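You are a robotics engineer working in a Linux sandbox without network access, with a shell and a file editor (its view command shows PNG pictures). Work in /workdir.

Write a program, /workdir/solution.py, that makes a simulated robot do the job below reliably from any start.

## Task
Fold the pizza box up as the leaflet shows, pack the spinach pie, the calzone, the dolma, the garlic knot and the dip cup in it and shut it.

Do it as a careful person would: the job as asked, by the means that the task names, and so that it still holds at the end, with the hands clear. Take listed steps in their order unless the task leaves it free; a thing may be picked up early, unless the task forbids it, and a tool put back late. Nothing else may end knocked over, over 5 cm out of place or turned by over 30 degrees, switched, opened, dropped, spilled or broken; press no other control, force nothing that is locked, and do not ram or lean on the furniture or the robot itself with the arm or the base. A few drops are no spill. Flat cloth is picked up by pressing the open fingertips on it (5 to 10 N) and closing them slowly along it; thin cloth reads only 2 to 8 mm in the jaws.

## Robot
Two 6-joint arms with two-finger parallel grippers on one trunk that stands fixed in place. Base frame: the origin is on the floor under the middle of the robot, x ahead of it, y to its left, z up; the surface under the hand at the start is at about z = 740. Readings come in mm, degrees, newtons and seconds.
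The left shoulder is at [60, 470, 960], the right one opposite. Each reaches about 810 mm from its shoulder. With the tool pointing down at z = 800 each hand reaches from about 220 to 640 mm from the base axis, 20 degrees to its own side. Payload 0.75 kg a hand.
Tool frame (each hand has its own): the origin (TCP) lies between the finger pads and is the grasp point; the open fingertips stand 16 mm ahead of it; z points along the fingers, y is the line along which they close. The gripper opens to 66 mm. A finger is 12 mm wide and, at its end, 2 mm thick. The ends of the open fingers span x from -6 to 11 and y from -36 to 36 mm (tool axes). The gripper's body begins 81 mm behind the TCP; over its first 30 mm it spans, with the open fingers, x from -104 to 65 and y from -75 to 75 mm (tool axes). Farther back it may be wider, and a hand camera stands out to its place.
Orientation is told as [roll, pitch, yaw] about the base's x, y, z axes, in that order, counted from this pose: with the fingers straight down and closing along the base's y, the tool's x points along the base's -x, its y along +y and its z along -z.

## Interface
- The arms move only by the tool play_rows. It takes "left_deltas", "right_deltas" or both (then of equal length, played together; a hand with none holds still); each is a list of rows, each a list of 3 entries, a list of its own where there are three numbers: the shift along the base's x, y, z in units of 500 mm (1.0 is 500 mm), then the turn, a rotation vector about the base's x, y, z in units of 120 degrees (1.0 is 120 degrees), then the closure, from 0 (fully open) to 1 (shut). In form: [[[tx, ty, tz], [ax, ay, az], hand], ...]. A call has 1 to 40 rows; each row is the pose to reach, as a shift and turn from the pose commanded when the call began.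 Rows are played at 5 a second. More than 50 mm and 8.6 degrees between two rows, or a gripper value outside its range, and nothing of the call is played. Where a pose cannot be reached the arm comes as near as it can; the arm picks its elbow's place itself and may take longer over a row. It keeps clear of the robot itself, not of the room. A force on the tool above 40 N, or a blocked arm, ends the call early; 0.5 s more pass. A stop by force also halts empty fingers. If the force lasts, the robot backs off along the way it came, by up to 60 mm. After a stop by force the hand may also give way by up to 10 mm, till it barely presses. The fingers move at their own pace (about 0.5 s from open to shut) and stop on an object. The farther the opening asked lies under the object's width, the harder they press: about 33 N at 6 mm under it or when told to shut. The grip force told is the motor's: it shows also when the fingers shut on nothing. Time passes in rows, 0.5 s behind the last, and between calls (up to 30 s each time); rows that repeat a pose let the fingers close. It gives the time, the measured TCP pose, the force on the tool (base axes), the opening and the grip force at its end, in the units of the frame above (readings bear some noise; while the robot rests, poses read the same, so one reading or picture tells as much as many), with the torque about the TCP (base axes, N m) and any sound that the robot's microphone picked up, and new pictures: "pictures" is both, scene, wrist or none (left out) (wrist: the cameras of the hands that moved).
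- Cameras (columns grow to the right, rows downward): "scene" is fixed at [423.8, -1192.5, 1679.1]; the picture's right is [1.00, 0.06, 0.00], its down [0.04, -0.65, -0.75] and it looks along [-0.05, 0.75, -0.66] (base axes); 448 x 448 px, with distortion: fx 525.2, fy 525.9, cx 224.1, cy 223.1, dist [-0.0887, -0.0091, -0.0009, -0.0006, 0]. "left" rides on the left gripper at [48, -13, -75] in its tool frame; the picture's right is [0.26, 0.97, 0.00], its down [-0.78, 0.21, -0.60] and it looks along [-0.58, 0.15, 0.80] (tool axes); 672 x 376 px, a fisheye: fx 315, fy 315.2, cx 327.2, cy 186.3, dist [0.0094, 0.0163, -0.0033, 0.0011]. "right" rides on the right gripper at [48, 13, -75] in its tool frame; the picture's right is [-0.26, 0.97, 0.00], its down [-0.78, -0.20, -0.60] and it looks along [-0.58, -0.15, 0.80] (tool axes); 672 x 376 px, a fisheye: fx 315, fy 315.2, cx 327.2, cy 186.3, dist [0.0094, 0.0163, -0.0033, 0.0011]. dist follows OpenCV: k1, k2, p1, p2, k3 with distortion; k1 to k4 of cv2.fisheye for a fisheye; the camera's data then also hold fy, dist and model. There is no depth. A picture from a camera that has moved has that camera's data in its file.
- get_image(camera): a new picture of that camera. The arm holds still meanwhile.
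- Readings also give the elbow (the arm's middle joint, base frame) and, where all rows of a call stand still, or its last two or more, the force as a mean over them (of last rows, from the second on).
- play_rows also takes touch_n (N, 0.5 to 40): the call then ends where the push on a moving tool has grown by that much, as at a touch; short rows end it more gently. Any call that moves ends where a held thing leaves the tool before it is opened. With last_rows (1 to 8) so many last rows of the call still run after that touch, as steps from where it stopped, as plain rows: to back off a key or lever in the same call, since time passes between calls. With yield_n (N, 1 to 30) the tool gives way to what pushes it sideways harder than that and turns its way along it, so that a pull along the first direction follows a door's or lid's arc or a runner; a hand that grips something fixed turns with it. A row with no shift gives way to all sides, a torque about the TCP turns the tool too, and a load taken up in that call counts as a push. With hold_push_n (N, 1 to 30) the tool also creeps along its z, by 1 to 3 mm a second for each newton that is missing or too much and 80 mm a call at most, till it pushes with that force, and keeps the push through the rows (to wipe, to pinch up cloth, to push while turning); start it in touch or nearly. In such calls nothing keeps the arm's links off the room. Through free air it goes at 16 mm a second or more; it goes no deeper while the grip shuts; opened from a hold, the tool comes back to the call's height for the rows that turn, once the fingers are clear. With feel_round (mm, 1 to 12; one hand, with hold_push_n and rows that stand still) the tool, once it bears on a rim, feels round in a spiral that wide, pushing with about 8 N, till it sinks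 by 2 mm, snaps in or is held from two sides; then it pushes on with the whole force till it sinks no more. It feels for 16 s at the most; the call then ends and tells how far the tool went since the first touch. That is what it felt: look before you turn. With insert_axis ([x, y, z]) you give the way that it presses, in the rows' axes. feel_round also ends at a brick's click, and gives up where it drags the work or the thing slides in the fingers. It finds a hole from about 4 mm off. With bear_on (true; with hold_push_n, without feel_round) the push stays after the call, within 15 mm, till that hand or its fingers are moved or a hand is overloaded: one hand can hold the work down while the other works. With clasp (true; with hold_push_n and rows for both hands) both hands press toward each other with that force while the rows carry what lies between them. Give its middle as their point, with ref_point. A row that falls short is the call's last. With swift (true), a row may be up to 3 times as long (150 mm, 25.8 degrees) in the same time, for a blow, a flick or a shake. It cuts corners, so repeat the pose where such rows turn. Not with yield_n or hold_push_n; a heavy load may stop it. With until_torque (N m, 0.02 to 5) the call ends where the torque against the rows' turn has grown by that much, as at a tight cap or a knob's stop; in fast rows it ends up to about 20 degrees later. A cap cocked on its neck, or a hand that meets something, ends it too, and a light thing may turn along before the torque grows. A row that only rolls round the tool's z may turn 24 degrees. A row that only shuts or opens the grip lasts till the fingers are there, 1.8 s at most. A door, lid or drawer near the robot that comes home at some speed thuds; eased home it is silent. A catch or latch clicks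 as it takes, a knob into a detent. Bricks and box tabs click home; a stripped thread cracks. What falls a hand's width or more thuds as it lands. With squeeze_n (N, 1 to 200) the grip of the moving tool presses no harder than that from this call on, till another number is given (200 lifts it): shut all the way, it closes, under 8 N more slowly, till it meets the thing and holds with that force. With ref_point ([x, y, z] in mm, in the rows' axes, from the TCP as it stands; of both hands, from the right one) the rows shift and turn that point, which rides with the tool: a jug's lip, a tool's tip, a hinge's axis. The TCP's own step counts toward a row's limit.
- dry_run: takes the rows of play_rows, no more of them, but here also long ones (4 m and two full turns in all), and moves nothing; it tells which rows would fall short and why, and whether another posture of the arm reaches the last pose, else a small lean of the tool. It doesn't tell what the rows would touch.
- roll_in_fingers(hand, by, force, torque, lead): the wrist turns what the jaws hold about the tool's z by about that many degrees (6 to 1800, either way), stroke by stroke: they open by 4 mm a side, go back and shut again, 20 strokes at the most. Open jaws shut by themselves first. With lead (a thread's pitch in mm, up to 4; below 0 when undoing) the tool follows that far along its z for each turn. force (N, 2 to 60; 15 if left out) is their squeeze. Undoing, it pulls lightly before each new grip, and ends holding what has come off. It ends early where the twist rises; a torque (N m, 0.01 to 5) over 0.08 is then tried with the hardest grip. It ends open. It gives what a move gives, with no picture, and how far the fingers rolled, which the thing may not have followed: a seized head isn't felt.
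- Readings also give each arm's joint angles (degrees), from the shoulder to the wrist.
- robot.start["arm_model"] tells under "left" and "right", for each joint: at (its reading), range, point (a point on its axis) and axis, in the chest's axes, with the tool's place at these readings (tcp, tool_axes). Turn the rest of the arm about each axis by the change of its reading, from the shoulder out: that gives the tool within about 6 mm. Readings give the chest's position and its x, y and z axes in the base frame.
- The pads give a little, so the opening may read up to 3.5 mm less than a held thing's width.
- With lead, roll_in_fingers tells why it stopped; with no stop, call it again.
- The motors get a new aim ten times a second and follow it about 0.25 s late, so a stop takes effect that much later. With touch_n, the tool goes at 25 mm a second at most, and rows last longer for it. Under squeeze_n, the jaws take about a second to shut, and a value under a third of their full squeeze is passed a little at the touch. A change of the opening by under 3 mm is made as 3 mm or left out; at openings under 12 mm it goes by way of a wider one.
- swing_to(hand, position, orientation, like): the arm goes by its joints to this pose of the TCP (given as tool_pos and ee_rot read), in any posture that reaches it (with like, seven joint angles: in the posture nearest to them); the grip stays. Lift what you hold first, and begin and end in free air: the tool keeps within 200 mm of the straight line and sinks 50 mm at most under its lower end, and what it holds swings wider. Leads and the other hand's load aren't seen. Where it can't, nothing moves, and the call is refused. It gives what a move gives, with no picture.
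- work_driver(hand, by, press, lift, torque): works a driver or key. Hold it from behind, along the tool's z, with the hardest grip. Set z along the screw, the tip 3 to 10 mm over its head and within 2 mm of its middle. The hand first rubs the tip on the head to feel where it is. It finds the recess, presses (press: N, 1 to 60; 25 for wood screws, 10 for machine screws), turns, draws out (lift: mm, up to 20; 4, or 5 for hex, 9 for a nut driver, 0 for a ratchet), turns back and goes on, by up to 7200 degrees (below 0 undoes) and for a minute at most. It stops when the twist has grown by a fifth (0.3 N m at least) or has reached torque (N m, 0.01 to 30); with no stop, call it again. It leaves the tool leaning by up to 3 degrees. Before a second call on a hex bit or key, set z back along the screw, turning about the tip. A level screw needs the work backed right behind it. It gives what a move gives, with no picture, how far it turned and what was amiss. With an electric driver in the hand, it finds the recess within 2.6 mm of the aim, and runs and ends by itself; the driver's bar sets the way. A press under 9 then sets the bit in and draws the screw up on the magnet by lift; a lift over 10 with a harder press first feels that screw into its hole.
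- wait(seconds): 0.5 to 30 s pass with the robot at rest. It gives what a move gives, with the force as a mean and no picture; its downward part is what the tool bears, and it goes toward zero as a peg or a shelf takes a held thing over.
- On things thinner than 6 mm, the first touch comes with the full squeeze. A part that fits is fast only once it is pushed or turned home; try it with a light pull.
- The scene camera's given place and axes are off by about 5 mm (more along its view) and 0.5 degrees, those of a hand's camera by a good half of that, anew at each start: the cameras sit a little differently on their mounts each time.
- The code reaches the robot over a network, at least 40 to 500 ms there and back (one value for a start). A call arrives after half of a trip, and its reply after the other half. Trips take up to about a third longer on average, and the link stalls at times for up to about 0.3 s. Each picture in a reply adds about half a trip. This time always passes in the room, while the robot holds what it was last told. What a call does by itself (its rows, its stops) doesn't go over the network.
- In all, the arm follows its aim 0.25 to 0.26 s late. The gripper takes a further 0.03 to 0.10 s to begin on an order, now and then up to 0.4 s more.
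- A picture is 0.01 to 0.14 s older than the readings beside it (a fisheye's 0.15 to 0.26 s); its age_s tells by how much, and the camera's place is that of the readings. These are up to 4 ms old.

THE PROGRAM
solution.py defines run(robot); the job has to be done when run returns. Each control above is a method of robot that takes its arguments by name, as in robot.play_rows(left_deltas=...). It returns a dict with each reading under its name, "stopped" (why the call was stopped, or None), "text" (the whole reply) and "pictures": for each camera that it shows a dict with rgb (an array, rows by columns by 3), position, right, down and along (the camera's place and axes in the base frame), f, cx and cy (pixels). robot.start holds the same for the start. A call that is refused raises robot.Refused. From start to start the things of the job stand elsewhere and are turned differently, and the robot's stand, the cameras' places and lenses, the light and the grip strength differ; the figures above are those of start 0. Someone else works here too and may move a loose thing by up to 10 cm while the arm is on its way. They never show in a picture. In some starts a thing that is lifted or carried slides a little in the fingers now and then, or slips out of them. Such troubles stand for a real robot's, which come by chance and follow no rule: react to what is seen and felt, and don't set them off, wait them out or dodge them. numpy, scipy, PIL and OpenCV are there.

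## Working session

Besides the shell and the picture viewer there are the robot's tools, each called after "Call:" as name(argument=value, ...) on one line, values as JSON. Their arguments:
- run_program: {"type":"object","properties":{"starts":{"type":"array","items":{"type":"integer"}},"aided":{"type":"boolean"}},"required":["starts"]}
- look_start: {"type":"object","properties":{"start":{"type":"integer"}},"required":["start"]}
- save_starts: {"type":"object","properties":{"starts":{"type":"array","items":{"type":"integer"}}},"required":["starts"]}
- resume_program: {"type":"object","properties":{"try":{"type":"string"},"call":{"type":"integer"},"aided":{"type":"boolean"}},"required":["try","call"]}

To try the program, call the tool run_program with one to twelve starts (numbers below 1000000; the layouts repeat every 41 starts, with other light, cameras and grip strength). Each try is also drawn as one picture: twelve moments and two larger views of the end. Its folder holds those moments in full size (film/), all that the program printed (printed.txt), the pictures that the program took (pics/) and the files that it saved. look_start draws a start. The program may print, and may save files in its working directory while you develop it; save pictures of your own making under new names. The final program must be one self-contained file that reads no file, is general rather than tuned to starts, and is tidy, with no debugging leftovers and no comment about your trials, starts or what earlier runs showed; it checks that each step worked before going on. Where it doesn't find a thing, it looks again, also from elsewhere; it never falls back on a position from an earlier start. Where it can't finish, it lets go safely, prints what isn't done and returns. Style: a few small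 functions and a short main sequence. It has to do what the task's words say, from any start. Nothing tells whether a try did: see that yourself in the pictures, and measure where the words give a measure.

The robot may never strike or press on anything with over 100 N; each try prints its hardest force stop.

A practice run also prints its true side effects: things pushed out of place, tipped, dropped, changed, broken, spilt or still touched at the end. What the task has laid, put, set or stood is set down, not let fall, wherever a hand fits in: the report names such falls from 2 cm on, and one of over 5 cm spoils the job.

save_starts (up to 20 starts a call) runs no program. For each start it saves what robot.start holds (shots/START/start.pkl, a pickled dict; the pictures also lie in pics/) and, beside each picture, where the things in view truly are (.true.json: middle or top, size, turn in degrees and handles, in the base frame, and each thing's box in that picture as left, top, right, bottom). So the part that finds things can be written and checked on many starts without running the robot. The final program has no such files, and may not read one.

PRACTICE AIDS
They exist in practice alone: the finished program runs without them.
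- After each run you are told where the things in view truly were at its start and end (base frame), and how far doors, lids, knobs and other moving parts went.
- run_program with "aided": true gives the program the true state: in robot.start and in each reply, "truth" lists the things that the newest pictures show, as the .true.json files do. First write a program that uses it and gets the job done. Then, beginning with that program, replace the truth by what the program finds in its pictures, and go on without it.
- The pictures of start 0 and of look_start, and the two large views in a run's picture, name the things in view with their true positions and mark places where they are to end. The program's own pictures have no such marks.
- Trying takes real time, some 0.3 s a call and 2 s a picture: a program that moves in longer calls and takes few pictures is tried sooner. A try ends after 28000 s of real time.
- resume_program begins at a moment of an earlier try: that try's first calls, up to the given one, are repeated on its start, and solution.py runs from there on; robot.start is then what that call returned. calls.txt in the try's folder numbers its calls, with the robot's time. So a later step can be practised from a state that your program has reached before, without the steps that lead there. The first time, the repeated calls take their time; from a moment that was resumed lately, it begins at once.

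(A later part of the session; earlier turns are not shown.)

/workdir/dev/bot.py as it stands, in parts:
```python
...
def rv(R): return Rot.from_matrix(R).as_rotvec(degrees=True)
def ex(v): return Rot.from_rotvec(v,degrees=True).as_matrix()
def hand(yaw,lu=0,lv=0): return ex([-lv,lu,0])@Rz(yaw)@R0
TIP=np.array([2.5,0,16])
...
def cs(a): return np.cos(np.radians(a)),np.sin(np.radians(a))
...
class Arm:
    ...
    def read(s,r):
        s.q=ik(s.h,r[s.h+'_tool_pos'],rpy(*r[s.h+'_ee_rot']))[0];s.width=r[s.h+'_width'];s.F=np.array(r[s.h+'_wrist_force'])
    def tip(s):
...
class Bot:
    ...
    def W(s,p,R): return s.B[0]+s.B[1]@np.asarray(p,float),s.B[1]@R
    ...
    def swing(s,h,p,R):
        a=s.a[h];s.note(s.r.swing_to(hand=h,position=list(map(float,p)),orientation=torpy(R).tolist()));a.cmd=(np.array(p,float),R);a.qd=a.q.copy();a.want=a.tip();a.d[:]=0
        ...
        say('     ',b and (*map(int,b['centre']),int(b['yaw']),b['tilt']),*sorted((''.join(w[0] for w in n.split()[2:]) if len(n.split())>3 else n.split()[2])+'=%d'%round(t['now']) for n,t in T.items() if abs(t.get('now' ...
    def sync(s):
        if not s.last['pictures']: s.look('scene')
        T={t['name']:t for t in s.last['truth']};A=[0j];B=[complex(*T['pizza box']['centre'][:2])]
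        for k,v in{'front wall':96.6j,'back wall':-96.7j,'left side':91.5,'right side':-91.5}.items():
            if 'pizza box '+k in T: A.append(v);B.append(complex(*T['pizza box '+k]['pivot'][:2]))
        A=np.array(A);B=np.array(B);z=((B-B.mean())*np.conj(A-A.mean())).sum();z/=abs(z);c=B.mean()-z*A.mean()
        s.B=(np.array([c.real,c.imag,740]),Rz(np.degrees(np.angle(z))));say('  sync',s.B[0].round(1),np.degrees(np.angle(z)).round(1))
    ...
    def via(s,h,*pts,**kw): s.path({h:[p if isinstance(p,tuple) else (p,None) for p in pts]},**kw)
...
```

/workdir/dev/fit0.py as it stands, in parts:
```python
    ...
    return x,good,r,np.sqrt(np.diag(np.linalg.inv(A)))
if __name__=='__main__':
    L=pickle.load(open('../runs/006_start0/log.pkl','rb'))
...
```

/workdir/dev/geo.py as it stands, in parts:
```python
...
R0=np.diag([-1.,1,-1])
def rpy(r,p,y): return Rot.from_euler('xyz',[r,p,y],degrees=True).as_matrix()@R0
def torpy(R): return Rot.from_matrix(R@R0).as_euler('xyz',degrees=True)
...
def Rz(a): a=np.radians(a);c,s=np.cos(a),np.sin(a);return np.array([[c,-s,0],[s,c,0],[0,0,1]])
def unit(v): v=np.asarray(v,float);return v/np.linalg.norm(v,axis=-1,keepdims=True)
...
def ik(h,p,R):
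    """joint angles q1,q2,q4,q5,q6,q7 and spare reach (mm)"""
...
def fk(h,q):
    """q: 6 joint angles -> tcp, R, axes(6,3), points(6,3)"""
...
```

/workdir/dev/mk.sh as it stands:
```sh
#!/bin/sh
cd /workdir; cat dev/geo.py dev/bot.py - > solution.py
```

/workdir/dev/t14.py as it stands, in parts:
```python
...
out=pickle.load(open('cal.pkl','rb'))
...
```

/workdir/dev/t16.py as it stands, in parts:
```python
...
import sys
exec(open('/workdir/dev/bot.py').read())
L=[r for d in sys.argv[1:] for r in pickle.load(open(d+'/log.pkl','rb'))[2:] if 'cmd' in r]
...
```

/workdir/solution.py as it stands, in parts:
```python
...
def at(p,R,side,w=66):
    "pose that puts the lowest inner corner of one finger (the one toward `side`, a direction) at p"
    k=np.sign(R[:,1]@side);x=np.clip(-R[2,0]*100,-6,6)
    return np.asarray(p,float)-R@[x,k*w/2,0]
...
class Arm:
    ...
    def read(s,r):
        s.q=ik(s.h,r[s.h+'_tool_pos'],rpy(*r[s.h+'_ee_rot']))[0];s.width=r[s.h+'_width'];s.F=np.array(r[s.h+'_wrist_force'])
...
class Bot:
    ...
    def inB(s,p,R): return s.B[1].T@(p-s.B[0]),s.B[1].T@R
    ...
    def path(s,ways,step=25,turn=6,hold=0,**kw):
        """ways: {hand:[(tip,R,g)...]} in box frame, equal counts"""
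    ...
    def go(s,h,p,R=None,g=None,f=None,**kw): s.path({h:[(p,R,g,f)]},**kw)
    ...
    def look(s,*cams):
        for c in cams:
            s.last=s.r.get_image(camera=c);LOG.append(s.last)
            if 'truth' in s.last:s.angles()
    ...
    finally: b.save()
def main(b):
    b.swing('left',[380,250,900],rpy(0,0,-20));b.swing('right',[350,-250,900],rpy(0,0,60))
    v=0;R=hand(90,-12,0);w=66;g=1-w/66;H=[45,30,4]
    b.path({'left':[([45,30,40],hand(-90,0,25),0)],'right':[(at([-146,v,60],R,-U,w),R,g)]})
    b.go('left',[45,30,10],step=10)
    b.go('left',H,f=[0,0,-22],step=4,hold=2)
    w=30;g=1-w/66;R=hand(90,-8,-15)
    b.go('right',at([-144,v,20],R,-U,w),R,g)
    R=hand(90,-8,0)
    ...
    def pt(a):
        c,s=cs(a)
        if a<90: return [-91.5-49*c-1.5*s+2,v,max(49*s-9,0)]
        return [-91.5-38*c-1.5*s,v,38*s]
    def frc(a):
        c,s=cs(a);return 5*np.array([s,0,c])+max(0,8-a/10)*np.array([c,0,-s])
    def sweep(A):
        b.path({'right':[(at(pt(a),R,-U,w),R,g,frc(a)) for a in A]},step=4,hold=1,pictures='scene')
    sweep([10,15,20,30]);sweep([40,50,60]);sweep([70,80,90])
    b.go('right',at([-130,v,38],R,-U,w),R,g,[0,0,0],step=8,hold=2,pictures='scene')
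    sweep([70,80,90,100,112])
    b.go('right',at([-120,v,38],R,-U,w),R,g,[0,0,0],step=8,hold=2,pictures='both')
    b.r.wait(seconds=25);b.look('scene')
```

```bash
cd /workdir; cat $(ls -d runs/* | tail -1)/out.txt
```

```text
3 l [45 30 40.] e [-0.2 0.3 -1.4] F [-5 5 1.] w 66.0 
3 r [-114 -0 67.] e [-1.6 0.8 0.2] F [-3 -7 0.] w 66.0 
4 l [45 30 10.] e [-0.7 0.2 -2 ] F [-4 4 3.] w 66.0 
5 l [45 30 4.] e [-0.1 -0 0.9] F [-6 4 26.] w 66.0 
6 r [-129 6 24.] e [-0.2 -1.6 0.3] F [ 2 7 -3.] w 29.9 
7 r [-129 0 10.] e [ 0.3 -0.2 0.1] F [-2 -5 2.] w 29.9 
8 r [-129 0 1.] e [-0 -0.4 -0.1] F [-2 -9 6.] w 29.9 
9 r [-125 -0 1.] e [3.3 0.4 0.2] F [-13 -4 1.] w 32.0 
9 l [45 30 4.] e [ 0.4 -0.2 0.8] F [ 7 -2 28.] w 66.0 
10 r [-118 -0 27.] e [ 1.8 -2.2 -5.9] F [-13 3 -5.] w 32.0 
  (400, -19, 741, 173, 0) rs=24
11 r [-135 -0 27.] e [ 0.8 1.4 -0.7] F [ 2 7 -3.] w 29.9 
  (400, -19, 741, 173, 0) rs=6
12 r [-118 6 23.] e [0.6 0.5 0 ] F [ 2 8 -4.] w 60.0 
13 r [-118 6 8.] e [ 0.5 -0.1 -1.2] F [-0 -2 7.] w 59.8 
14 r [-104 6 23.] e [-0.1 0.9 -2.4] F [-6 3 -7.] w 61.0 
  (400, -19, 741, 173, 0) rs=21
15 r [-86 6 41.] e [-6.4 1.5 -2.5] F [-7 -0 -6.] w 61.0 
  (400, -19, 741, 173, 0) rs=46
16 r [-64 6 46.] e [-1.5 3 3.9] F [-8 -6 4.] w 60.5 
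  (400, -19, 741, 173, 0) rs=83
17 r [-101 6 46.] e [-1.2 -0.3 -0.3] F [ 2 8 -3.] w 60.0 
  (400, -19, 741, 173, 0) rs=41
18 r [-50 6 43.] e [15.3 -7.9 -0.9] F [-2 -4 0.] w 60.0 
  (400, -19, 741, 173, 0) rs=41
19 r [-91 6 46.] e [ 0.2 1.6 -0.6] F [ 2 8 -3.] w 60.0 
  (400, -19, 741, 173, 0) rs=41
  (400, -19, 741, 173, 0) rs=41
```

```bash
cd /workdir; python3 - <<'E'
s=open('solution.py').read();s=s[s.index('def main'):]
s=s[:s.index('    sweep([10,15')]+'''    def back(a):
        p=b.inB(*b.a['right'].want)[0]
        if a>100:
            b.path({'right':[(at(pt(x),R,-U,w),R,g,frc(x)*.3) for x in np.arange(a,99,-10)]},step=8)
        b.go('right',at([-135,v,20],R,-U,w),R,g,[0,0,0],step=8,hold=2,pictures='scene')
    sweep([10,15,20,30,40,50,60,70,80,90,95]);back(90)
    sweep([50,60,70,80,90,95]);b.r.wait(seconds=25);b.look('scene');back(90)
    w=20;g=1-w/66;b.go('right',at([-135,v,20],R,-U,w),R,g,hold=2)
    for A in(110,130,150,165,178):
        sweep(list(np.arange(70,A,10))+[A]);back(A)
    b.r.wait(seconds=25);b.look('scene')
'''
s=s.replace("max(49*s-9,0)]","max(min(49*s-10,32),0)]").replace("[-91.5-38*c-1.5*s,v,38*s]","[-91.5-32*c-1.5*s,v,32*s+1.5-1.5*c]")
open('dev/m.py','w').write(s)
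E
dev/mk.sh < dev/m.py
```

```text
(no output)
```

Call:
run_program(starts=[0], aided=true)

```text
start 0: the program ran to its end; ended at 152 s after 37 calls; force stops 0; side effects: side box is still touched; side box right side is still touched; picture: runs/023_start0/film.png
truly, at the start (base frame, mm): pizza box middle [398.0, -18.0, 741.0], turned 173.0 degrees; spinach pie middle [447.0, 289.0, 751.0], turned -113.0 degrees; pizza box inside top [398.0, -20.0, 743.0], turned 173.0 degrees; calzone middle [420.0, 380.0, 751.0], turned -29.0 degrees; dolma middle [316.0, -420.0, 750.0], turned 179.0 degrees; garlic knot middle [314.0, -585.0, 751.0], turned -111.0 degrees; dip cup middle [571.0, 173.0, 752.0], turned -172.0 degrees; pizza box right front ear middle [299.0, 118.0, 741.0], turned to -0.0 degrees (shut 90.0, open 0.0); pizza box front wall middle [414.0, 102.0, 741.0], turned to -0.0 degrees (shut 90.0, open 0.0); pizza box wall top middle [417.0, 130.0, 741.0], turned to -0.0 degrees (shut 90.0, open 0.0); pizza box inner wall middle [421.0, 157.0, 741.0], turned to 0.0 degrees (shut 90.0, open 0.0); pizza box right side middle [283.0, -3.0, 741.0], turned to 0.0 degrees (shut 90.0, open 0.0); pizza box left front ear middle [529.0, 88.0, 741.0], turned to -0.0 degrees (shut 90.0, open 0.0); pizza box left side middle [513.0, -33.0, 741.0], turned to 0.0 degrees (shut 90.0, open 0.0); pizza box right back ear middle [267.0, -123.0, 741.0], turned to 0.0 degrees (shut 90.0, open 0.0); pizza box back wall middle [382.0, -138.0, 741.0], turned to -0.0 degrees (shut 90.0, open 0.0)
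truly, at the end (base frame, mm): pizza box middle [398.0, -20.0, 742.0], turned 174.0 degrees; spinach pie middle [447.0, 289.0, 751.0], turned -113.0 degrees; pizza box inside top [398.0, -21.0, 744.0], turned 174.0 degrees; calzone middle [420.0, 380.0, 751.0], turned -29.0 degrees; dolma middle [316.0, -420.0, 750.0], turned 179.0 degrees; garlic knot middle [314.0, -585.0, 751.0], turned -111.0 degrees; dip cup middle [571.0, 173.0, 752.0], turned -172.0 degrees; pizza box right side middle [302.0, -9.0, 767.0], turned to 79.5 degrees (shut 90.0, open 0.0); pizza box left side middle [513.0, -32.0, 741.0], turned to 0.4 degrees (shut 90.0, open 0.0); pizza box front wall middle [411.0, 101.0, 742.0], turned to 0.1 degrees (shut 90.0, open 0.0); pizza box right front ear middle [299.0, 109.0, 764.0], turned to -35.1 degrees (shut 90.0, open 0.0); pizza box left front ear middle [526.0, 89.0, 741.0], turned to 0.0 degrees (shut 90.0, open 0.0); pizza box wall top middle [414.0, 129.0, 742.0], turned to -0.0 degrees (shut 90.0, open 0.0); pizza box right back ear middle [274.0, -122.0, 764.0], turned to -37.2 degrees (shut 90.0, open 0.0); pizza box inner wall middle [417.0, 156.0, 742.0], turned to -0.0 degrees (shut 90.0, open 0.0); pizza box back wall middle [385.0, -140.0, 742.0], turned to 0.2 degrees (shut 90.0, open 0.0)
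truly, parts that move: pizza box right front ear turns from 90 (shut) to 0 (open) degrees: -0 at the start, -76.6 to -0 on the way, -35.1 at the end; pizza box front wall turns from 90 (shut) to 0 (open) degrees: -0 at the start, -0 to 0.1 on the way, 0.1 at the end; pizza box wall top turns from 90 (shut) to 0 (open) degrees: -0 at the start, -0 to -0 on the way, -0 at the end; pizza box inner wall turns from 90 (shut) to 0 (open) degrees: 0 at the start, 0 to 0 on the way, -0 at the end; pizza box right side turns from 90 (shut) to 0 (open) degrees: 0 at the start, 0 to 160.7 on the way, 79.5 at the end; pizza box left front ear turns from 90 (shut) to 0 (open) degrees: -0 at the start, -0 to -0 on the way, 0 at the end; pizza box left side turns from 90 (shut) to 0 (open) degrees: 0 at the start, 0 to 0.4 on the way, 0.4 at the end; pizza box right back ear turns from 90 (shut) to 0 (open) degrees: 0 at the start, -76.5 to 0 on the way, -37.2 at the end
```

```bash
cd /workdir; tail -n +10 $(ls -d runs/* | tail -1)/out.txt
```

```text
10 r [-118 -0 27.] e [ 2.3 -2.3 -5.8] F [-12 2 -4.] w 32.0 
  (401, -20, 741, 174, 0) rs=24
11 r [-135 -0 27.] e [ 0.3 2.2 -0.7] F [ 1 8 -3.] w 29.9 
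  (401, -20, 741, 174, 0) rs=6
12 r [-118 6 23.] e [ 0.5 -0.3 -0.7] F [ 3 8 -4.] w 60.0 
13 r [-118 6 8.] e [ 0.4 -1.6 -1.3] F [-1 -3 6.] w 59.8 
14 r [-61 6 41.] e [-7.1 4.3 2.3] F [-8 -4 1.] w 60.7 
  (401, -19, 741, 174, 0) rs=77
15 r [-106 6 28.] e [ 0.4 0.7 -0.1] F [ 3 7 -3.] w 60.0 
  (401, -19, 741, 174, 0) rs=38
16 r [-61 6 41.] e [-3.1 2.3 0.2] F [-9 -7 2.] w 60.7 
  (401, -19, 741, 174, 0) rs=82
  (401, -19, 741, 174, 0) rs=92
18 r [-106 6 28.] e [-1.1 1.7 0.2] F [ 3 7 -2.] w 60.0 
  (401, -19, 741, 174, 0) rs=53
19 r [-125 6 23.] e [ 3.7 -0.3 -0.4] F [ 3 7 -2.] w 20.0 
20 r [-72 6 35.] e [1.6 0.1 1.2] F [-7 -7 4.] w 20.5 
  (400, -19, 741, 174, 0) rs=104
21 r [-78 6 36.] e [-3.7 1.6 -1.2] F [ 0 7 -2.] w 20.2 
22 r [-125 6 23.] e [ 3.9 -2.1 -1.4] F [ 4 8 -3.] w 20.2 
  (400, -19, 741, 174, 0) rs=42
23 r [-62 6 30.] e [ 3.9 -1.2 0.7] F [-5 -7 6.] w 20.2 
  (400, -19, 741, 174, 0) rs=127
24 r [-78 6 36.] e [-0.4 -0.7 -1.2] F [ 1 7 -3.] w 20.2 
25 r [-125 6 23.] e [ 6.2 -1.4 -1.2] F [ 3 7 -3.] w 20.2 
  (400, -19, 741, 174, 0) rs=45
26 r [-55 6 22.] e [ 2.3 -1.5 3.3] F [-6 -9 14.] w 20.0 
  (400, -19, 741, 174, 0) rbe=-10 rfe=-10 rs=140
27 r [-78 6 36.] e [ 1.8 -1 -0.9] F [ 2 8 -3.] w 20.0 
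28 r [-125 6 23.] e [ 8 -2.4 -1.2] F [ 5 7 -3.] w 20.2 
  (400, -19, 741, 174, 0) rbe=-1 rfe=-1 rs=48
29 r [-51 6 14.] e [ 0.9 -1.3 8 ] F [ -7 -13 20.] w 20.0 
  (400, -19, 741, 174, 0) rbe=-26 rfe=-26 rs=146
30 r [-75 6 36.] e [ 1.4 -0.3 -0.7] F [ 3 8 -4.] w 20.0 
31 r [-125 6 23.] e [19.1 -1.6 3.4] F [ 8 8 -3.] w 20.7 
  (400, -19, 742, 174, 0) rbe=-15 rfe=-14 rs=72
32 r [-50 6 7.] e [ 3.7 -2.6 8 ] F [ -7 -16 23.] w 20.0 
  (400, -19, 741, 174, 0) rbe=-76 rfe=-77 rs=161
33 r [-73 6 35.] e [ 2.6 -0.7 -1.3] F [ 2 7 -4.] w 20.0 
34 r [-125 6 23.] e [24.9 -2.1 4.3] F [10 9 -2.] w 20.9 
  (400, -19, 742, 174, 0) rbe=-38 rfe=-38 rs=82
  (398, -20, 742, 174, 0) rbe=-37 rfe=-35 rs=80
```

```bash
cd /workdir; python3 - <<'E'
s=open('dev/m.py').read()
s=s[:s.index('    def back')]+'''    def back(a):
        if a>100:
            b.path({'right':[(at(pt(x),R,-U,w),R,g,frc(x)*.3) for x in np.arange(a,99,-10)]},step=8)
        b.go('right',at([-95,v,70],R,-U,w),R,g,[0,0,0],step=8,hold=2,pictures='scene')
        b.via('right',at([-150,v,70],R,-U,w),at([-150,v,25],R,-U,w))
    sweep([10,15,20,30,40,50,60,70,80,90,95])
    b.go('right',at([-135,v,20],R,-U,w),R,g,[0,0,0],step=8,hold=2,pictures='scene')
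    b.r.wait(seconds=25);b.look('scene')
    for A,T in((115,0),(130,0),(130,25),(130,25),(145,0),(145,25)):
        w=50;g=1-w/66
        b.go('right',at([-135,v,20],R,-U,w),R,g)
        sweep([50,60,70,80,90]);w=20;g=1-w/66
        sweep(list(np.arange(100,A,10))+[A])
        if T:b.r.wait(seconds=T);b.look('scene')
        back(A);w=66;g=0
    b.r.wait(seconds=25);b.look('scene')
'''
s=s.replace("b.via('right',at([-150,v,70],R,-U,w),at([-150,v,25],R,-U,w))","b.via('right',(at([-135,v,70],R,-U,66),R,0),at([-135,v,25],R,-U,66))")
open('dev/m.py','w').write(s)
E
dev/mk.sh < dev/m.py
```

```text
(no output)
```

Call:
run_program(starts=[0], aided=true)

```text
start 0: the program ran to its end; ended at 251 s after 61 calls; force stops 0; side effects: side box is still touched; picture: runs/024_start0/film.png
truly, at the start (base frame, mm): pizza box middle [398.0, -18.0, 741.0], turned 173.0 degrees; spinach pie middle [447.0, 289.0, 751.0], turned -113.0 degrees; pizza box inside top [398.0, -20.0, 743.0], turned 173.0 degrees; calzone middle [420.0, 380.0, 751.0], turned -29.0 degrees; dolma middle [316.0, -420.0, 750.0], turned 179.0 degrees; garlic knot middle [314.0, -585.0, 751.0], turned -111.0 degrees; dip cup middle [571.0, 173.0, 752.0], turned -172.0 degrees; pizza box right front ear middle [299.0, 118.0, 741.0], turned to -0.0 degrees (shut 90.0, open 0.0); pizza box front wall middle [414.0, 102.0, 741.0], turned to -0.0 degrees (shut 90.0, open 0.0); pizza box wall top middle [417.0, 130.0, 741.0], turned to -0.0 degrees (shut 90.0, open 0.0); pizza box inner wall middle [421.0, 157.0, 741.0], turned to 0.0 degrees (shut 90.0, open 0.0); pizza box right side middle [283.0, -3.0, 741.0], turned to 0.0 degrees (shut 90.0, open 0.0); pizza box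 left front ear middle [529.0, 88.0, 741.0], turned to -0.0 degrees (shut 90.0, open 0.0); pizza box left side middle [513.0, -33.0, 741.0], turned to 0.0 degrees (shut 90.0, open 0.0); pizza box right back ear middle [267.0, -123.0, 741.0], turned to 0.0 degrees (shut 90.0, open 0.0); pizza box back wall middle [382.0, -138.0, 741.0], turned to -0.0 degrees (shut 90.0, open 0.0)
truly, at the end (base frame, mm): pizza box middle [399.0, -18.0, 741.0], turned 173.0 degrees; spinach pie middle [447.0, 289.0, 751.0], turned -113.0 degrees; pizza box inside top [399.0, -20.0, 743.0], turned 173.0 degrees; calzone middle [420.0, 380.0, 751.0], turned -29.0 degrees; dolma middle [316.0, -420.0, 750.0], turned 179.0 degrees; garlic knot middle [314.0, -585.0, 751.0], turned -111.0 degrees; dip cup middle [571.0, 173.0, 752.0], turned -172.0 degrees; pizza box right side middle [307.0, -8.0, 766.0], turned to 86.2 degrees (shut 90.0, open 0.0); pizza box left side middle [515.0, -32.0, 742.0], turned to 0.1 degrees (shut 90.0, open 0.0); pizza box front wall middle [413.0, 102.0, 742.0], turned to 0.0 degrees (shut 90.0, open 0.0); pizza box left front ear middle [528.0, 90.0, 742.0], turned to 0.0 degrees (shut 90.0, open 0.0); pizza box right front ear middle [316.0, 114.0, 766.0], turned to -10.1 degrees (shut 90.0, open 0.0); pizza box wall top middle [416.0, 130.0, 742.0], turned to -0.0 degrees (shut 90.0, open 0.0); pizza box right back ear middle [288.0, -127.0, 766.0], turned to -10.1 degrees (shut 90.0, open 0.0); pizza box inner wall middle [419.0, 157.0, 742.0], turned to -0.0 degrees (shut 90.0, open 0.0); pizza box back wall middle [385.0, -139.0, 741.0], turned to 0.0 degrees (shut 90.0, open 0.0)
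truly, parts that move: pizza box right front ear turns from 90 (shut) to 0 (open) degrees: -0 at the start, -23.3 to -0 on the way, -10.1 at the end; pizza box front wall turns from 90 (shut) to 0 (open) degrees: -0 at the start, -0 to -0 on the way, 0 at the end; pizza box wall top turns from 90 (shut) to 0 (open) degrees: -0 at the start, -0 to -0 on the way, -0 at the end; pizza box inner wall turns from 90 (shut) to 0 (open) degrees: 0 at the start, 0 to 0 on the way, -0 at the end; pizza box right side turns from 90 (shut) to 0 (open) degrees: 0 at the start, 0 to 144.5 on the way, 86.2 at the end; pizza box left front ear turns from 90 (shut) to 0 (open) degrees: -0 at the start, -0 to -0 on the way, 0 at the end; pizza box left side turns from 90 (shut) to 0 (open) degrees: 0 at the start, 0 to 0.1 on the way, 0.1 at the end; pizza box right back ear turns from 90 (shut) to 0 (open) degrees: 0 at the start, -23.3 to 0 on the way, -10.1 at the end
```

```bash
cd /workdir; tail -n +16 $(ls -d runs/* | tail -1)/out.txt | cut -c1-70
```

```text
14 r [-61 6 41.] e [-6.6 4.1 2.1] F [-9 -7 3.] w 60.7 
  (400, -19, 741, 174, 0) rs=78
15 r [-106 6 28.] e [-0.3 -0 -0.3] F [ 0 4 -4.] w 60.0 
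  (400, -19, 741, 174, 0) rs=39
  (400, -19, 741, 174, 0) rs=39
17 r [-111 6 27.] e [1.4 1.6 5.1] F [ 2 6 -1.] w 49.9 
18 r [-69 6 40.] e [-3.6 2.4 1.7] F [-9 -7 2.] w 50.6 
  (400, -19, 741, 174, 0) rs=79
19 r [-70 6 34.] e [1.6 0.9 0.7] F [-7 -7 6.] w 20.0 
  (400, -19, 741, 174, 0) rs=110
20 r [-75 6 36.] e [-5 1.6 -0.9] F [ 1 9 -3.] w 20.0 
21 r [-85 6 73.] e [ 0.8 0.1 -1.6] F [ 2 2 -4.] w 19.8 
  (400, -19, 741, 174, 0) rs=58
22 r [-103 6 33.] e [-1 0 -2.3] F [-0 -1 2.] w 65.8 
23 r [-111 6 27.] e [-1.3 0.3 -1.4] F [1 1 2.] w 49.7 
24 r [-69 6 40.] e [ 6 -2.2 0.2] F [-6 -7 1.] w 50.1 
  (400, -19, 741, 174, 0) rs=94
25 r [-62 6 30.] e [ 6.5 -1.7 -1.1] F [-6 -7 5.] w 20.5 
  (400, -19, 741, 174, 0) rs=132
26 r [-78 6 36.] e [-0.9 -1.3 -1.4] F [ 2 9 -4.] w 20.5 
27 r [-85 6 73.] e [-0.1 0.8 -0.9] F [ 1 2 -4.] w 20.0 
  (400, -19, 741, 174, 0) rs=70
28 r [-103 6 33.] e [-2 -0.5 0.5] F [1 1 3.] w 66.0 
29 r [-111 6 27.] e [-1 -0.4 0.6] F [-1 1 2.] w 49.9 
30 r [-69 6 40.] e [ 6.9 -1.6 1.1] F [-6 -6 1.] w 50.4 
  (400, -19, 741, 174, 0) rs=96
31 r [-62 6 30.] e [ 7.2 -2.2 -0.3] F [-6 -8 5.] w 20.7 
  (400, -19, 741, 174, 0) rs=132
  (399, -19, 741, 174, 0) rbe=-1 rfe=-1 rs=135
33 r [-78 6 36.] e [ 2.1 -1.9 -1 ] F [ 2 8 -3.] w 20.5 
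34 r [-85 6 73.] e [-0.2 0.1 -1 ] F [ 1 1 -4.] w 20.5 
  (399, -19, 741, 174, 0) rbe=-1 rfe=-1 rs=80
35 r [-103 6 33.] e [-2.7 2.2 -0.8] F [1 1 2.] w 66.0 
36 r [-111 6 27.] e [ 0.6 0.3 -1.1] F [0 1 2.] w 49.9 
37 r [-69 6 40.] e [ 8.9 -4.3 0.1] F [-5 -6 0.] w 50.4 
  (399, -19, 741, 174, 0) rbe=-1 rfe=-1 rs=100
38 r [-62 6 30.] e [ 8.1 -3.6 0.3] F [-4 -6 5.] w 20.5 
  (399, -19, 741, 174, 0) rbe=-1 rfe=-1 rs=134
  (399, -19, 741, 173, 0) rbe=-2 rfe=-2 rs=136
40 r [-78 6 36.] e [ 2.1 -1.4 -1.5] F [ 1 6 -3.] w 20.5 
41 r [-85 6 73.] e [-1.2 0.2 0.3] F [ 0 1 -4.] w 20.5 
  (399, -19, 741, 173, 0) rbe=-1 rfe=-1 rs=81
42 r [-103 6 33.] e [-1.9 1.4 -0.2] F [-0 1 1.] w 66.0 
43 r [-111 6 27.] e [-0.3 -0.4 0.3] F [1 1 2.] w 49.9 
44 r [-69 6 40.] e [ 9.9 -4.2 1 ] F [-5 -6 -1.] w 50.4 
  (399, -19, 741, 173, 0) rbe=-1 rfe=-1 rs=101
45 r [-57 6 24.] e [ 6.1 -3.2 2.8] F [ -6 -11 13.] w 20.5 
  (399, -19, 741, 173, 0) rbe=-12 rfe=-12 rs=141
46 r [-75 6 36.] e [ 1.2 -1.4 -0.2] F [ 2 8 -3.] w 20.5 
47 r [-85 6 73.] e [-0.2 0 0 ] F [ 0 0 -3.] w 20.2 
  (399, -19, 741, 173, 0) rbe=-2 rfe=-2 rs=82
48 r [-103 6 33.] e [-1 -0.2 0.6] F [-0 1 2.] w 66.0 
49 r [-111 6 27.] e [ 0.5 -0.6 0.4] F [-2 2 3.] w 49.9 
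50 r [-69 6 40.] e [10.5 -4.6 0.5] F [-5 -6 0.] w 50.4 
  (399, -19, 741, 173, 0) rbe=-2 rfe=-2 rs=103
51 r [-57 6 24.] e [ 6.5 -3.5 2.7] F [ -6 -11 12.] w 20.5 
  (399, -19, 741, 173, 0) rbe=-14 rfe=-14 rs=142
  (399, -18, 741, 173, 0) rbe=-23 rfe=-23 rs=144
53 r [-75 6 36.] e [ 3 -2.5 -1 ] F [ 2 8 -1.] w 20.5 
54 r [-85 6 73.] e [ 0.1 -0.7 -0.5] F [-0 1 -3.] w 20.2 
  (399, -18, 741, 173, 0) rbe=-10 rfe=-10 rs=86
55 r [-103 6 33.] e [-2.9 -0.9 2.6] F [0 0 3.] w 65.8 
  (399, -18, 741, 173, 0) rbe=-10 rfe=-10 rs=86
```

```bash
cd /workdir; cat > dev/steps.py <<'E'
F_,K_='left','right'
def bestyaw(b,h,p,mk,yaw):
    "of the two grips half a turn apart, the one farther from the wrist's stop"
    return min((yaw,yaw+180),key=lambda y:abs(ik(h,*b.W(p,mk(y)))[0][5]))
def goto(b,h,p,R,g=None,z=110):
    "over the top to p, by joint angles"
    a=b.a[h];p0,Ra=b.inB(*a.want);p=np.array(p,float)
    P=[]
    if p0[2]<z-5: p0=np.array([*p0[:2],z]);P.append((p0,Ra,None,np.zeros(3)))
    p1=np.array([*p[:2],max(z,p[2])])
    W0=b.W(p0,Ra);W1=b.W(p1,R)
    q0=ik(h,W0[0]-W0[1]@TIP,W0[1])[0];q1=ik(h,W1[0]-W1[1]@TIP,W1[1])[0]
    n=int(max(np.abs(q1-q0).max()/6,np.linalg.norm(p1-p0)/35))+1
    for k in range(1,n+1):
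        x,Q=fk(h,q0+(q1-q0)*k/n);P.append((*b.inB(x+Q@TIP,Q),g,np.zeros(3)))
    P.append((p,R,g,np.zeros(3)))
    b.path({h:P},step=35,turn=7.5)
def hold(b,h,p,R,f=22):
    goto(b,h,[p[0],p[1],20],R,0)
    b.via(h,([*p,9],R),([*p,4],R,0,[0,0,-f]),step=5,hold=2)
def away(b,h):
    p,R=b.inB(*b.a[h].want);b.go(h,[*p[:2],110],R,f=[0,0,0])
    s=1 if h=='left' else -1
    goto(b,h,*b.inB(np.array([370,s*330,900.]),rpy(0,0,0)))
def drag(b,c,yaw,pts,f=8):
    "pts: {hand:(u,v,R)}"
    for h,(u,v,R) in pts.items(): hold(b,h,(u,v),R,f)
    c=np.array([*c,740.]);t=b.B[1].T@(c-b.B[0]);a=rv(b.B[1].T@Rz(yaw))[2]
    ways={h:[] for h in pts}
    for k in np.linspace(0,1,9)[1:]:
        for h,(u,v,R) in pts.items():
            d=t+np.radians(a)*np.cross(Z,Rz(a*k)@[u,v,0])
            ways[h].append((t*k+Rz(a*k)@[u,v,4],Rz(a*k)@R,0,unit(d)*.35*f-f*Z))
    b.path(ways,step=12,hold=2)
    b.path({h:[(w[-1][0],w[-1][1],0,-2*Z),(w[-1][0]+25*Z,w[-1][1],0,0*Z)] for h,w in ways.items()},pictures='scene');b.sync()
def crease(b,h,o,O,d,L,yaw,to,T=0,M=.25,P=14,lv=0,lift=True):
    "O: point on the hinge, d: outward, o: the hand that holds"
    O=np.array([*O,1.5]);ax=np.cross(Z,d);H=b.inB(*b.a[o].want);hf=b.B[1].T@b.a[o].f*Z
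    def Rl(l,s=0): return ex(d*s)@ex(ax*l)@Rz(yaw)@R0
    def way(r,z,R,w,f): return (at(O*[1,1,0]+d*r+Z*z,R,d,w),R,1-w/66,f)
    def frc(a,P,T): c,s=cs(a);return -P*(c*d+s*Z)+T*(c*Z-s*d)
    Ft=M/L*1000;O3=np.zeros(3)
    if lift:
        R=Rl(8);w=30
        goto(b,h,way(L+4,20,R,w,O3)[0],R,1-w/66)
        b.path({h:[way(L+4,8,R,w,O3)]},step=6,hold=1)
        b.path({h:[way(L+4,-1.5,R,w,O3)]},step=3,hold=2)
        b.path({h:[way(L-.5,-1.5,R,w,-P*d)],o:[(*H,0,hf+.2*P*d)]},hold=3)
        b.path({h:[way(L*cs(a)[0],L*cs(a)[1]-1,R,w,frc(a,P,min(a/16,1)*Ft)) for a in(3,7,12,18,25,32,38)]},step=4,hold=2,pictures='scene')
        b.path({h:[way(L+8,L*.5,R,w,O3)],o:[(*H,0,hf)]},step=5,pictures='scene')
    R=Rl(14,lv);w=60
    if not lift: goto(b,h,way(L+8,20,R,w,O3)[0],R,1-w/66)
    b.path({h:[way(L+8,15,R,w,O3),way(L+7,0,R,w,O3)]},step=6,hold=1)
    Pth=[];r=L-16
    for a in [10,15,*range(20,to,10),to]:
        c,s=cs(a);f=frc(a,max(0,8-a/10)*Ft/5,Ft*(.9+a/300))
        Pth.append(way(L*c+1.5*s-2,np.clip(L*s-10,0,r),R,60,f) if a<90 else way(r*c+1.5*s,r*s+1.5-1.5*c,R,20 if a>90 else 40,f))
    b.path({h:Pth},step=4,hold=1,pictures='scene')
    if T: b.r.wait(seconds=T);b.look('scene')
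    b.path({h:[(p,R,g,f*.3) for p,R,g,f in Pth[::-1][:max(1,(to-95)//10)]]+[way(0,L+25,R,20,O3)]},step=8,pictures='scene')
E
cat > dev/mk.sh <<'E'
#!/bin/sh
cd /workdir; cat dev/geo.py dev/bot.py dev/steps.py - > solution.py
E
cat > dev/o.sh <<'E'
#!/bin/sh
# output of last run from call number $1 on
cd /workdir; awk -v n=${1:-0} '$1+0>=n{p=1} p' $(ls -d runs/* | tail -1)/out.txt | cut -c1-${2:-120}
E
chmod +x dev/o.sh
cat > dev/m.py <<'E'
def main(b):
    b.swing('left',[380,250,900],rpy(0,0,-20));b.swing('right',[350,-250,900],rpy(0,0,60))
    drag(b,(365,85),0,{F_:(0,70,hand(-90,0,10)),K_:(0,-210,hand(90,0,-10))})
    hold(b,K_,(-35,-10),hand(90,0,-28))
    crease(b,F_,K_,(91.5,25),U,49.2,-90,135,T=12,lv=-10)
    away(b,F_);away(b,K_)
    drag(b,(400,85),0,{F_:(0,70,hand(-90,0,10)),K_:(0,-210,hand(90,0,-10))})
    hold(b,F_,(35,10),hand(-90,0,25))
    crease(b,K_,F_,(-91.5,-25),-U,49.2,90,135,T=12,lv=-10)
E
dev/mk.sh < dev/m.py
```

```text
(no output)
```

Call:
run_program(starts=[0], aided=true)

```text
start 0: the program crashed; ended at 4 s after 2 calls; force stops 0; side effects: none; picture: runs/025_start0/film.png
truly, at the start (base frame, mm): pizza box middle [398.0, -18.0, 741.0], turned 173.0 degrees; spinach pie middle [447.0, 289.0, 751.0], turned -113.0 degrees; pizza box inside top [398.0, -20.0, 743.0], turned 173.0 degrees; calzone middle [420.0, 380.0, 751.0], turned -29.0 degrees; dolma middle [316.0, -420.0, 750.0], turned 179.0 degrees; garlic knot middle [314.0, -585.0, 751.0], turned -111.0 degrees; dip cup middle [571.0, 173.0, 752.0], turned -172.0 degrees; pizza box right front ear middle [299.0, 118.0, 741.0], turned to -0.0 degrees (shut 90.0, open 0.0); pizza box front wall middle [414.0, 102.0, 741.0], turned to -0.0 degrees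 (shut 90.0, open 0.0); pizza box wall top middle [417.0, 130.0, 741.0], turned to -0.0 degrees (shut 90.0, open 0.0); pizza box inner wall middle [421.0, 157.0, 741.0], turned to 0.0 degrees (shut 90.0, open 0.0); pizza box right side middle [283.0, -3.0, 741.0], turned to 0.0 degrees (shut 90.0, open 0.0); pizza box left front ear middle [529.0, 88.0, 741.0], turned to -0.0 degrees (shut 90.0, open 0.0); pizza box left side middle [513.0, -33.0, 741.0], turned to 0.0 degrees (shut 90.0, open 0.0); pizza box right back ear middle [267.0, -123.0, 741.0], turned to 0.0 degrees (shut 90.0, open 0.0); pizza box back wall middle [382.0, -138.0, 741.0], turned to -0.0 degrees (shut 90.0, open 0.0)
truly, at the end (base frame, mm): pizza box middle [398.0, -18.0, 741.0], turned 173.0 degrees; spinach pie middle [447.0, 289.0, 751.0], turned -113.0 degrees; pizza box inside top [398.0, -20.0, 743.0], turned 173.0 degrees; calzone middle [420.0, 380.0, 751.0], turned -29.0 degrees; dolma middle [316.0, -420.0, 750.0], turned 179.0 degrees; garlic knot middle [314.0, -585.0, 751.0], turned -111.0 degrees; dip cup middle [571.0, 173.0, 752.0], turned -172.0 degrees; pizza box lid middle [367.0, -253.0, 741.0], turned to 0.0 degrees (shut 90.0, open 0.0); pizza box right lid wing middle [262.0, -243.0, 741.0], turned to 0.0 degrees (shut 90.0, open 0.0); pizza box inner wall middle [421.0, 157.0, 741.0], turned to 0.0 degrees (shut 90.0, open 0.0); pizza box back wall middle [382.0, -138.0, 741.0], turned to -0.0 degrees (shut 90.0, open 0.0); pizza box lid flap middle [353.0, -364.0, 741.0], turned to 0.0 degrees (shut 90.0, open 0.0); pizza box wall top middle [417.0, 130.0, 741.0], turned to -0.0 degrees (shut 90.0, open 0.0); pizza box left lid wing middle [472.0, -270.0, 741.0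], turned to 0.0 degrees (shut 90.0, open 0.0); pizza box right back ear middle [267.0, -123.0, 741.0], turned to 0.0 degrees (shut 90.0, open 0.0); pizza box right front ear middle [299.0, 118.0, 741.0], turned to -0.0 degrees (shut 90.0, open 0.0)
truly, parts that move: pizza box right front ear turns from 90 (shut) to 0 (open) degrees: -0 at the start, -0 to -0 on the way, -0 at the end; pizza box front wall turns from 90 (shut) to 0 (open) degrees: -0 at the start, -0 to -0 on the way, -0 at the end; pizza box wall top turns from 90 (shut) to 0 (open) degrees: -0 at the start, -0 to -0 on the way, -0 at the end; pizza box inner wall turns from 90 (shut) to 0 (open) degrees: 0 at the start, 0 to 0 on the way, 0 at the end; pizza box right side turns from 90 (shut) to 0 (open) degrees: 0 at the start, 0 to 0 on the way, 0 at the end; pizza box left front ear turns from 90 (shut) to 0 (open) degrees: -0 at the start, -0 to -0 on the way, -0 at the end; pizza box left side turns from 90 (shut) to 0 (open) degrees: 0 at the start, 0 to 0 on the way, 0 at the end; pizza box right back ear turns from 90 (shut) to 0 (open) degrees: 0 at the start, 0 to 0 on the way, 0 at the end
Traceback (most recent call last):
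  File "solution.py", line 195, in run
    try: main(b)
         ~~~~^^^
  File "solution.py", line 260, in main
    drag(b,(365,85),0,{F_:(0,70,hand(-90,0,10)),K_:(0,-210,hand(90,0,-10))})
    ~~~~^^^^^^^^^^^^^^^^^^^^^^^^^^^^^^^^^^^^^^^^^^^^^^^^^^^^^^^^^^^^^^^^^^^^
  File "solution.py", line 224, in drag
    for h,(u,v,R) in pts.items(): hold(b,h,(u,v),R,f)
                                  ~~~~^^^^^^^^^^^^^^^
  File "solution.py", line 216, in hold
    goto(b,h,[p[0],p[1],20],R,0)
    ~~~~^^^^^^^^^^^^^^^^^^^^^^^^
  File "solution.py", line 212, in goto
    x,Q=fk(h,q0+(q1-q0)*k/n);P.append((*b.inB(x+Q@TIP,Q),g,np.zeros(3)))
    ^^^
ValueError: too many values to unpack (expected 2)
```

```bash
cd /workdir; dev/o.sh
```

```text
(no output)
```

```bash
cd /workdir; sed -i 's/x,Q=fk(h,q0+(q1-q0)\*k\/n);/x,Q=fk(h,q0+(q1-q0)*k\/n)[:2];/' dev/steps.py
sed -i 's/pictures=.scene.);b.sync()$/pictures="scene");b.sync((c,Rz(yaw)))/' dev/steps.py
sed -i 's/    def sync(s):/    def sync(s,guess=None):\n        if hasattr(s.r,"mock"): s.B=guess or s.B;return/' dev/bot.py
cat > dev/mock.py <<'E'
import sys,runpy,pickle,numpy as np
sys.path.insert(0,'/workdir/dev')
from geo import *
from scipy.spatial import cKDTree
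def boxpts(x,y,z,s=10):
    g=np.stack(np.meshgrid(*[np.linspace(a,b,max(2,int(abs(b-a)/s)+1)) for a,b in(x,y,z)]),-1).reshape(-1,3)
    return g[((g==g.min(0))|(g==g.max(0))).any(1)]
BODY=np.vstack([boxpts((-28,28),(-75,75),(-111,-81)),boxpts((-104,70),(-30,30),(-125,-81)),boxpts((40,70),(-30,30),(-81,-65)),boxpts((-30,30),(-30,30),(-200,-111))])
def handpts(p,R,w):
    f=[[x*(1+k/60)+2.5,s*(w/2+y*min(2+k*.47,22)),16-k] for k in range(0,97,6) for x in(-6,0,6) for y in(0,1) for s in(1,-1)]
    return p+np.vstack([BODY,f])@R.T
class Mock:
    mock=True
    class Refused(Exception): pass
    def __init__(s):
        s.P={'left':(np.array([337.2,101.2,974.5]),rpy(0,0,0),0),'right':(np.array([315.9,-156.9,1071.1]),rpy(0,0,0),0)};s.n=0;s.t=0;s.start=s.rep()
    def rep(s):
        r={'stopped':None,'text':'','pictures':{},'time':s.t}
        for h,(p,R,g) in s.P.items(): r.update({h+'_tool_pos':p,h+'_ee_rot':torpy(R),h+'_width':66*(1-g),h+'_wrist_force':[0,0,0]})
        return r
    def swing_to(s,hand,position,orientation): s.n+=1;s.P[hand]=(np.array(position),rpy(*orientation),s.P[hand][2]);return s.rep()
    def wait(s,seconds): s.n+=1;s.t+=seconds;return s.rep()
    def get_image(s,camera): s.n+=1;return s.rep()
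    def play_rows(s,**k):
        s.n+=1;P0=dict(s.P);rows={h:k[h+'_deltas'] for h in s.P if h+'_deltas' in k};warn={}
        def W(k,v):warn[k]=min(warn.get(k,1e9),round(float(v)))
        for i in range(len(next(iter(rows.values())))):
            s.t+=.2
            for h in rows:
                t,a,g=rows[h][i];p=P0[h][0]+500*np.array(t);R=Rot.from_rotvec(120*np.array(a),degrees=True).as_matrix()@P0[h][1]
                if np.linalg.norm(p-s.P[h][0])>50 or np.degrees(Rot.from_matrix(R@s.P[h][1].T).magnitude())>8.6: W('STEP '+h,i)
                s.P[h]=(p,R,g);sp=ik(h,p,R)[1]
                if sp<10: W('reach '+h,sp)
            X={h:handpts(p,R,66*(1-g)) for h,(p,R,g) in s.P.items()}
            d=cKDTree(X['left']).query(X['right'])[0].min()
            if d<20: W('hands',d)
            for h in rows:
                x=X[h];m=x[:,2]<835
                if m.any() and x[m,0].min()<190: W('platform '+h,x[m,0].min()-178)
                if x[:len(BODY),2].min()<800: W('low body '+h,x[:len(BODY),2].min()-740)
        if warn: print('call',s.n,warn)
        return s.rep()
if __name__=='__main__':
    import os;os.chdir('/tmp');m=Mock();runpy.run_path('/workdir/solution.py')['run'](m)
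    print([l for l in open('out.txt') if 'BAD' in l],m.n,'calls',round(m.t),'s')
E
dev/mk.sh < dev/m.py; python3 dev/mock.py
```

```text
call 9 {'hands': 1}
call 10 {'hands': 1, 'low body right': 18}
call 11 {'reach left': 8}
call 14 {'low body right': 18, 'hands': 7}
call 15 {'hands': 1}
call 16 {'hands': 7, 'low body right': 18}
call 18 {'hands': 4}
call 21 {'hands': 4}
call 24 {'low body right': 48}
call 33 {'low body left': 26}
call 37 {'low body left': 25, 'hands': 1}
call 38 {'hands': 5}
call 39 {'hands': 8, 'low body left': 25}
call 41 {'hands': 1}
call 44 {'hands': 2}
[] 44 calls 110 s
```

```bash
cd /workdir; cat > dev/m.py <<'E'
def main(b):
    b.swing('left',[380,250,900],rpy(0,0,-20));b.swing('right',[350,-250,900],rpy(0,0,60))
    drag(b,(360,85),0,{F_:(0,70,hand(-90,0,10)),K_:(0,-210,hand(90,0,-10))})
    hold(b,K_,(-45,0),hand(90,0,-35))
    crease(b,F_,K_,(91.5,35),U,49.2,-90,135,T=12,lv=-12,shift=30)
    away(b,F_);away(b,K_)
    drag(b,(400,85),0,{F_:(0,70,hand(-90,0,10)),K_:(0,-210,hand(90,0,-10))})
    hold(b,F_,(40,10),hand(-90,0,35))
    crease(b,K_,F_,(-91.5,-25),-U,49.2,90,135,T=12,lv=-12,shift=30)
E
python3 - <<'E'
s=open('/workdir/dev/steps.py').read()
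s=s.replace("lv=0,lift=True)","lv=0,lift=True,shift=0)").replace("    R=Rl(14,lv);w=60\n","    R=Rl(14,lv);w=60;O=O+shift*ax\n")
open('/workdir/dev/steps.py','w').write(s)
E
dev/mk.sh < dev/m.py; python3 dev/mock.py
```

```text
call 9 {'hands': 2, 'low body right': 53}
call 10 {'hands': 0, 'low body right': 6}
call 14 {'low body right': 6, 'hands': 16}
call 15 {'hands': 3}
call 16 {'hands': 17, 'low body right': 6}
call 24 {'low body right': 35}
call 32 {'low body left': 48}
call 33 {'low body left': 9}
call 37 {'low body left': 7, 'hands': 7}
call 38 {'hands': 3}
call 39 {'low body left': 8}
call 41 {'hands': 4}
call 44 {'hands': 7}
[] 44 calls 110 s
```

```bash
cd /workdir; cat > dev/m.py <<'E'
def main(b):
    b.swing('left',[380,250,900],rpy(0,0,-20));b.swing('right',[350,-250,900],rpy(0,0,60))
    drag(b,(360,85),0,{F_:(0,70,hand(-90,0,10)),K_:(0,-210,hand(90,0,-10))})
    goto(b,F_,[120,120,110],hand(-90))
    hold(b,K_,(-45,0),hand(90,0,-30))
    crease(b,F_,K_,(91.5,35),U,49.2,-90,135,T=12,lv=-12,shift=30)
    away(b,F_);away(b,K_)
    drag(b,(400,85),0,{F_:(0,70,hand(-90,0,10)),K_:(0,-210,hand(90,0,-10))})
    hold(b,F_,(40,10),hand(-90,0,30))
    crease(b,K_,F_,(-91.5,-25),-U,49.2,90,135,T=12,lv=-12,shift=30)
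E
dev/mk.sh < dev/m.py; python3 dev/mock.py
```

```text
call 11 {'low body right': 15}
call 15 {'low body right': 15, 'hands': 16}
call 16 {'hands': 2}
call 17 {'hands': 17, 'low body right': 15}
call 25 {'low body right': 44}
call 33 {'low body left': 57}
call 34 {'low body left': 18}
call 38 {'low body left': 16, 'hands': 5}
call 39 {'hands': 7}
call 40 {'hands': 17, 'low body left': 17}
call 42 {'hands': 2}
call 45 {'hands': 9}
[] 45 calls 110 s
```

Call:
run_program(starts=[0], aided=true)

```text
start 0: the program ran to its end; ended at 150 s after 45 calls; force stops 0; side effects: side box is still touched; picture: runs/026_start0/film.png
truly, at the start (base frame, mm): pizza box middle [398.0, -18.0, 741.0], turned 173.0 degrees; spinach pie middle [447.0, 289.0, 751.0], turned -113.0 degrees; pizza box inside top [398.0, -20.0, 743.0], turned 173.0 degrees; calzone middle [420.0, 380.0, 751.0], turned -29.0 degrees; dolma middle [316.0, -420.0, 750.0], turned 179.0 degrees; garlic knot middle [314.0, -585.0, 751.0], turned -111.0 degrees; dip cup middle [571.0, 173.0, 752.0], turned -172.0 degrees; pizza box right front ear middle [299.0, 118.0, 741.0], turned to -0.0 degrees (shut 90.0, open 0.0); pizza box front wall middle [414.0, 102.0, 741.0], turned to -0.0 degrees (shut 90.0, open 0.0); pizza box wall top middle [417.0, 130.0, 741.0], turned to -0.0 degrees (shut 90.0, open 0.0); pizza box inner wall middle [421.0, 157.0, 741.0], turned to 0.0 degrees (shut 90.0, open 0.0); pizza box right side middle [283.0, -3.0, 741.0], turned to 0.0 degrees (shut 90.0, open 0.0); pizza box left front ear middle [529.0, 88.0, 741.0], turned to -0.0 degrees (shut 90.0, open 0.0); pizza box left side middle [513.0, -33.0, 741.0], turned to 0.0 degrees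 (shut 90.0, open 0.0); pizza box right back ear middle [267.0, -123.0, 741.0], turned to 0.0 degrees (shut 90.0, open 0.0); pizza box back wall middle [382.0, -138.0, 741.0], turned to -0.0 degrees (shut 90.0, open 0.0)
truly, at the end (base frame, mm): pizza box middle [412.0, 61.0, 741.0], turned 179.0 degrees; spinach pie middle [447.0, 293.0, 751.0], turned -121.0 degrees; pizza box inside top [412.0, 59.0, 743.0], turned 179.0 degrees; calzone middle [420.0, 380.0, 751.0], turned -29.0 degrees; dolma middle [316.0, -420.0, 750.0], turned 179.0 degrees; garlic knot middle [314.0, -585.0, 751.0], turned -111.0 degrees; dip cup middle [574.0, 173.0, 752.0], turned -171.0 degrees; pizza box front wall middle [414.0, 182.0, 741.0], turned to 0.0 degrees (shut 90.0, open 0.0); pizza box right side middle [296.0, 63.0, 741.0], turned to 0.0 degrees (shut 90.0, open 0.0); pizza box left side middle [528.0, 59.0, 742.0], turned to 0.1 degrees (shut 90.0, open 0.0); pizza box wall top middle [414.0, 210.0, 742.0], turned to 0.1 degrees (shut 90.0, open 0.0); pizza box left front ear middle [530.0, 181.0, 742.0], turned to 0.1 degrees (shut 90.0, open 0.0); pizza box right back ear middle [294.0, -58.0, 742.0], turned to 0.1 degrees (shut 90.0, open 0.0); pizza box inner wall middle [415.0, 237.0, 742.0], turned to 0.1 degrees (shut 90.0, open 0.0); pizza box back wall middle [410.0, -60.0, 741.0], turned to 0.0 degrees (shut 90.0, open 0.0); pizza box right front ear middle [298.0, 185.0, 742.0], turned to 0.1 degrees (shut 90.0, open 0.0)
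truly, parts that move: pizza box right front ear turns from 90 (shut) to 0 (open) degrees: -0 at the start, -0 to 0.1 on the way, 0.1 at the end; pizza box front wall turns from 90 (shut) to 0 (open) degrees: -0 at the start, -0 to 0.1 on the way, 0 at the end; pizza box wall top turns from 90 (shut) to 0 (open) degrees: -0 at the start, -0 to 0.1 on the way, 0.1 at the end; pizza box inner wall turns from 90 (shut) to 0 (open) degrees: 0 at the start, 0 to 0.1 on the way, 0.1 at the end; pizza box right side turns from 90 (shut) to 0 (open) degrees: 0 at the start, 0 to 0.2 on the way, 0 at the end; pizza box left front ear turns from 90 (shut) to 0 (open) degrees: -0 at the start, -0 to 0.1 on the way, 0.1 at the end; pizza box left side turns from 90 (shut) to 0 (open) degrees: 0 at the start, 0 to 0.1 on the way, 0.1 at the end; pizza box right back ear turns from 90 (shut) to 0 (open) degrees: 0 at the start, 0 to 0.1 on the way, 0.1 at the end
```

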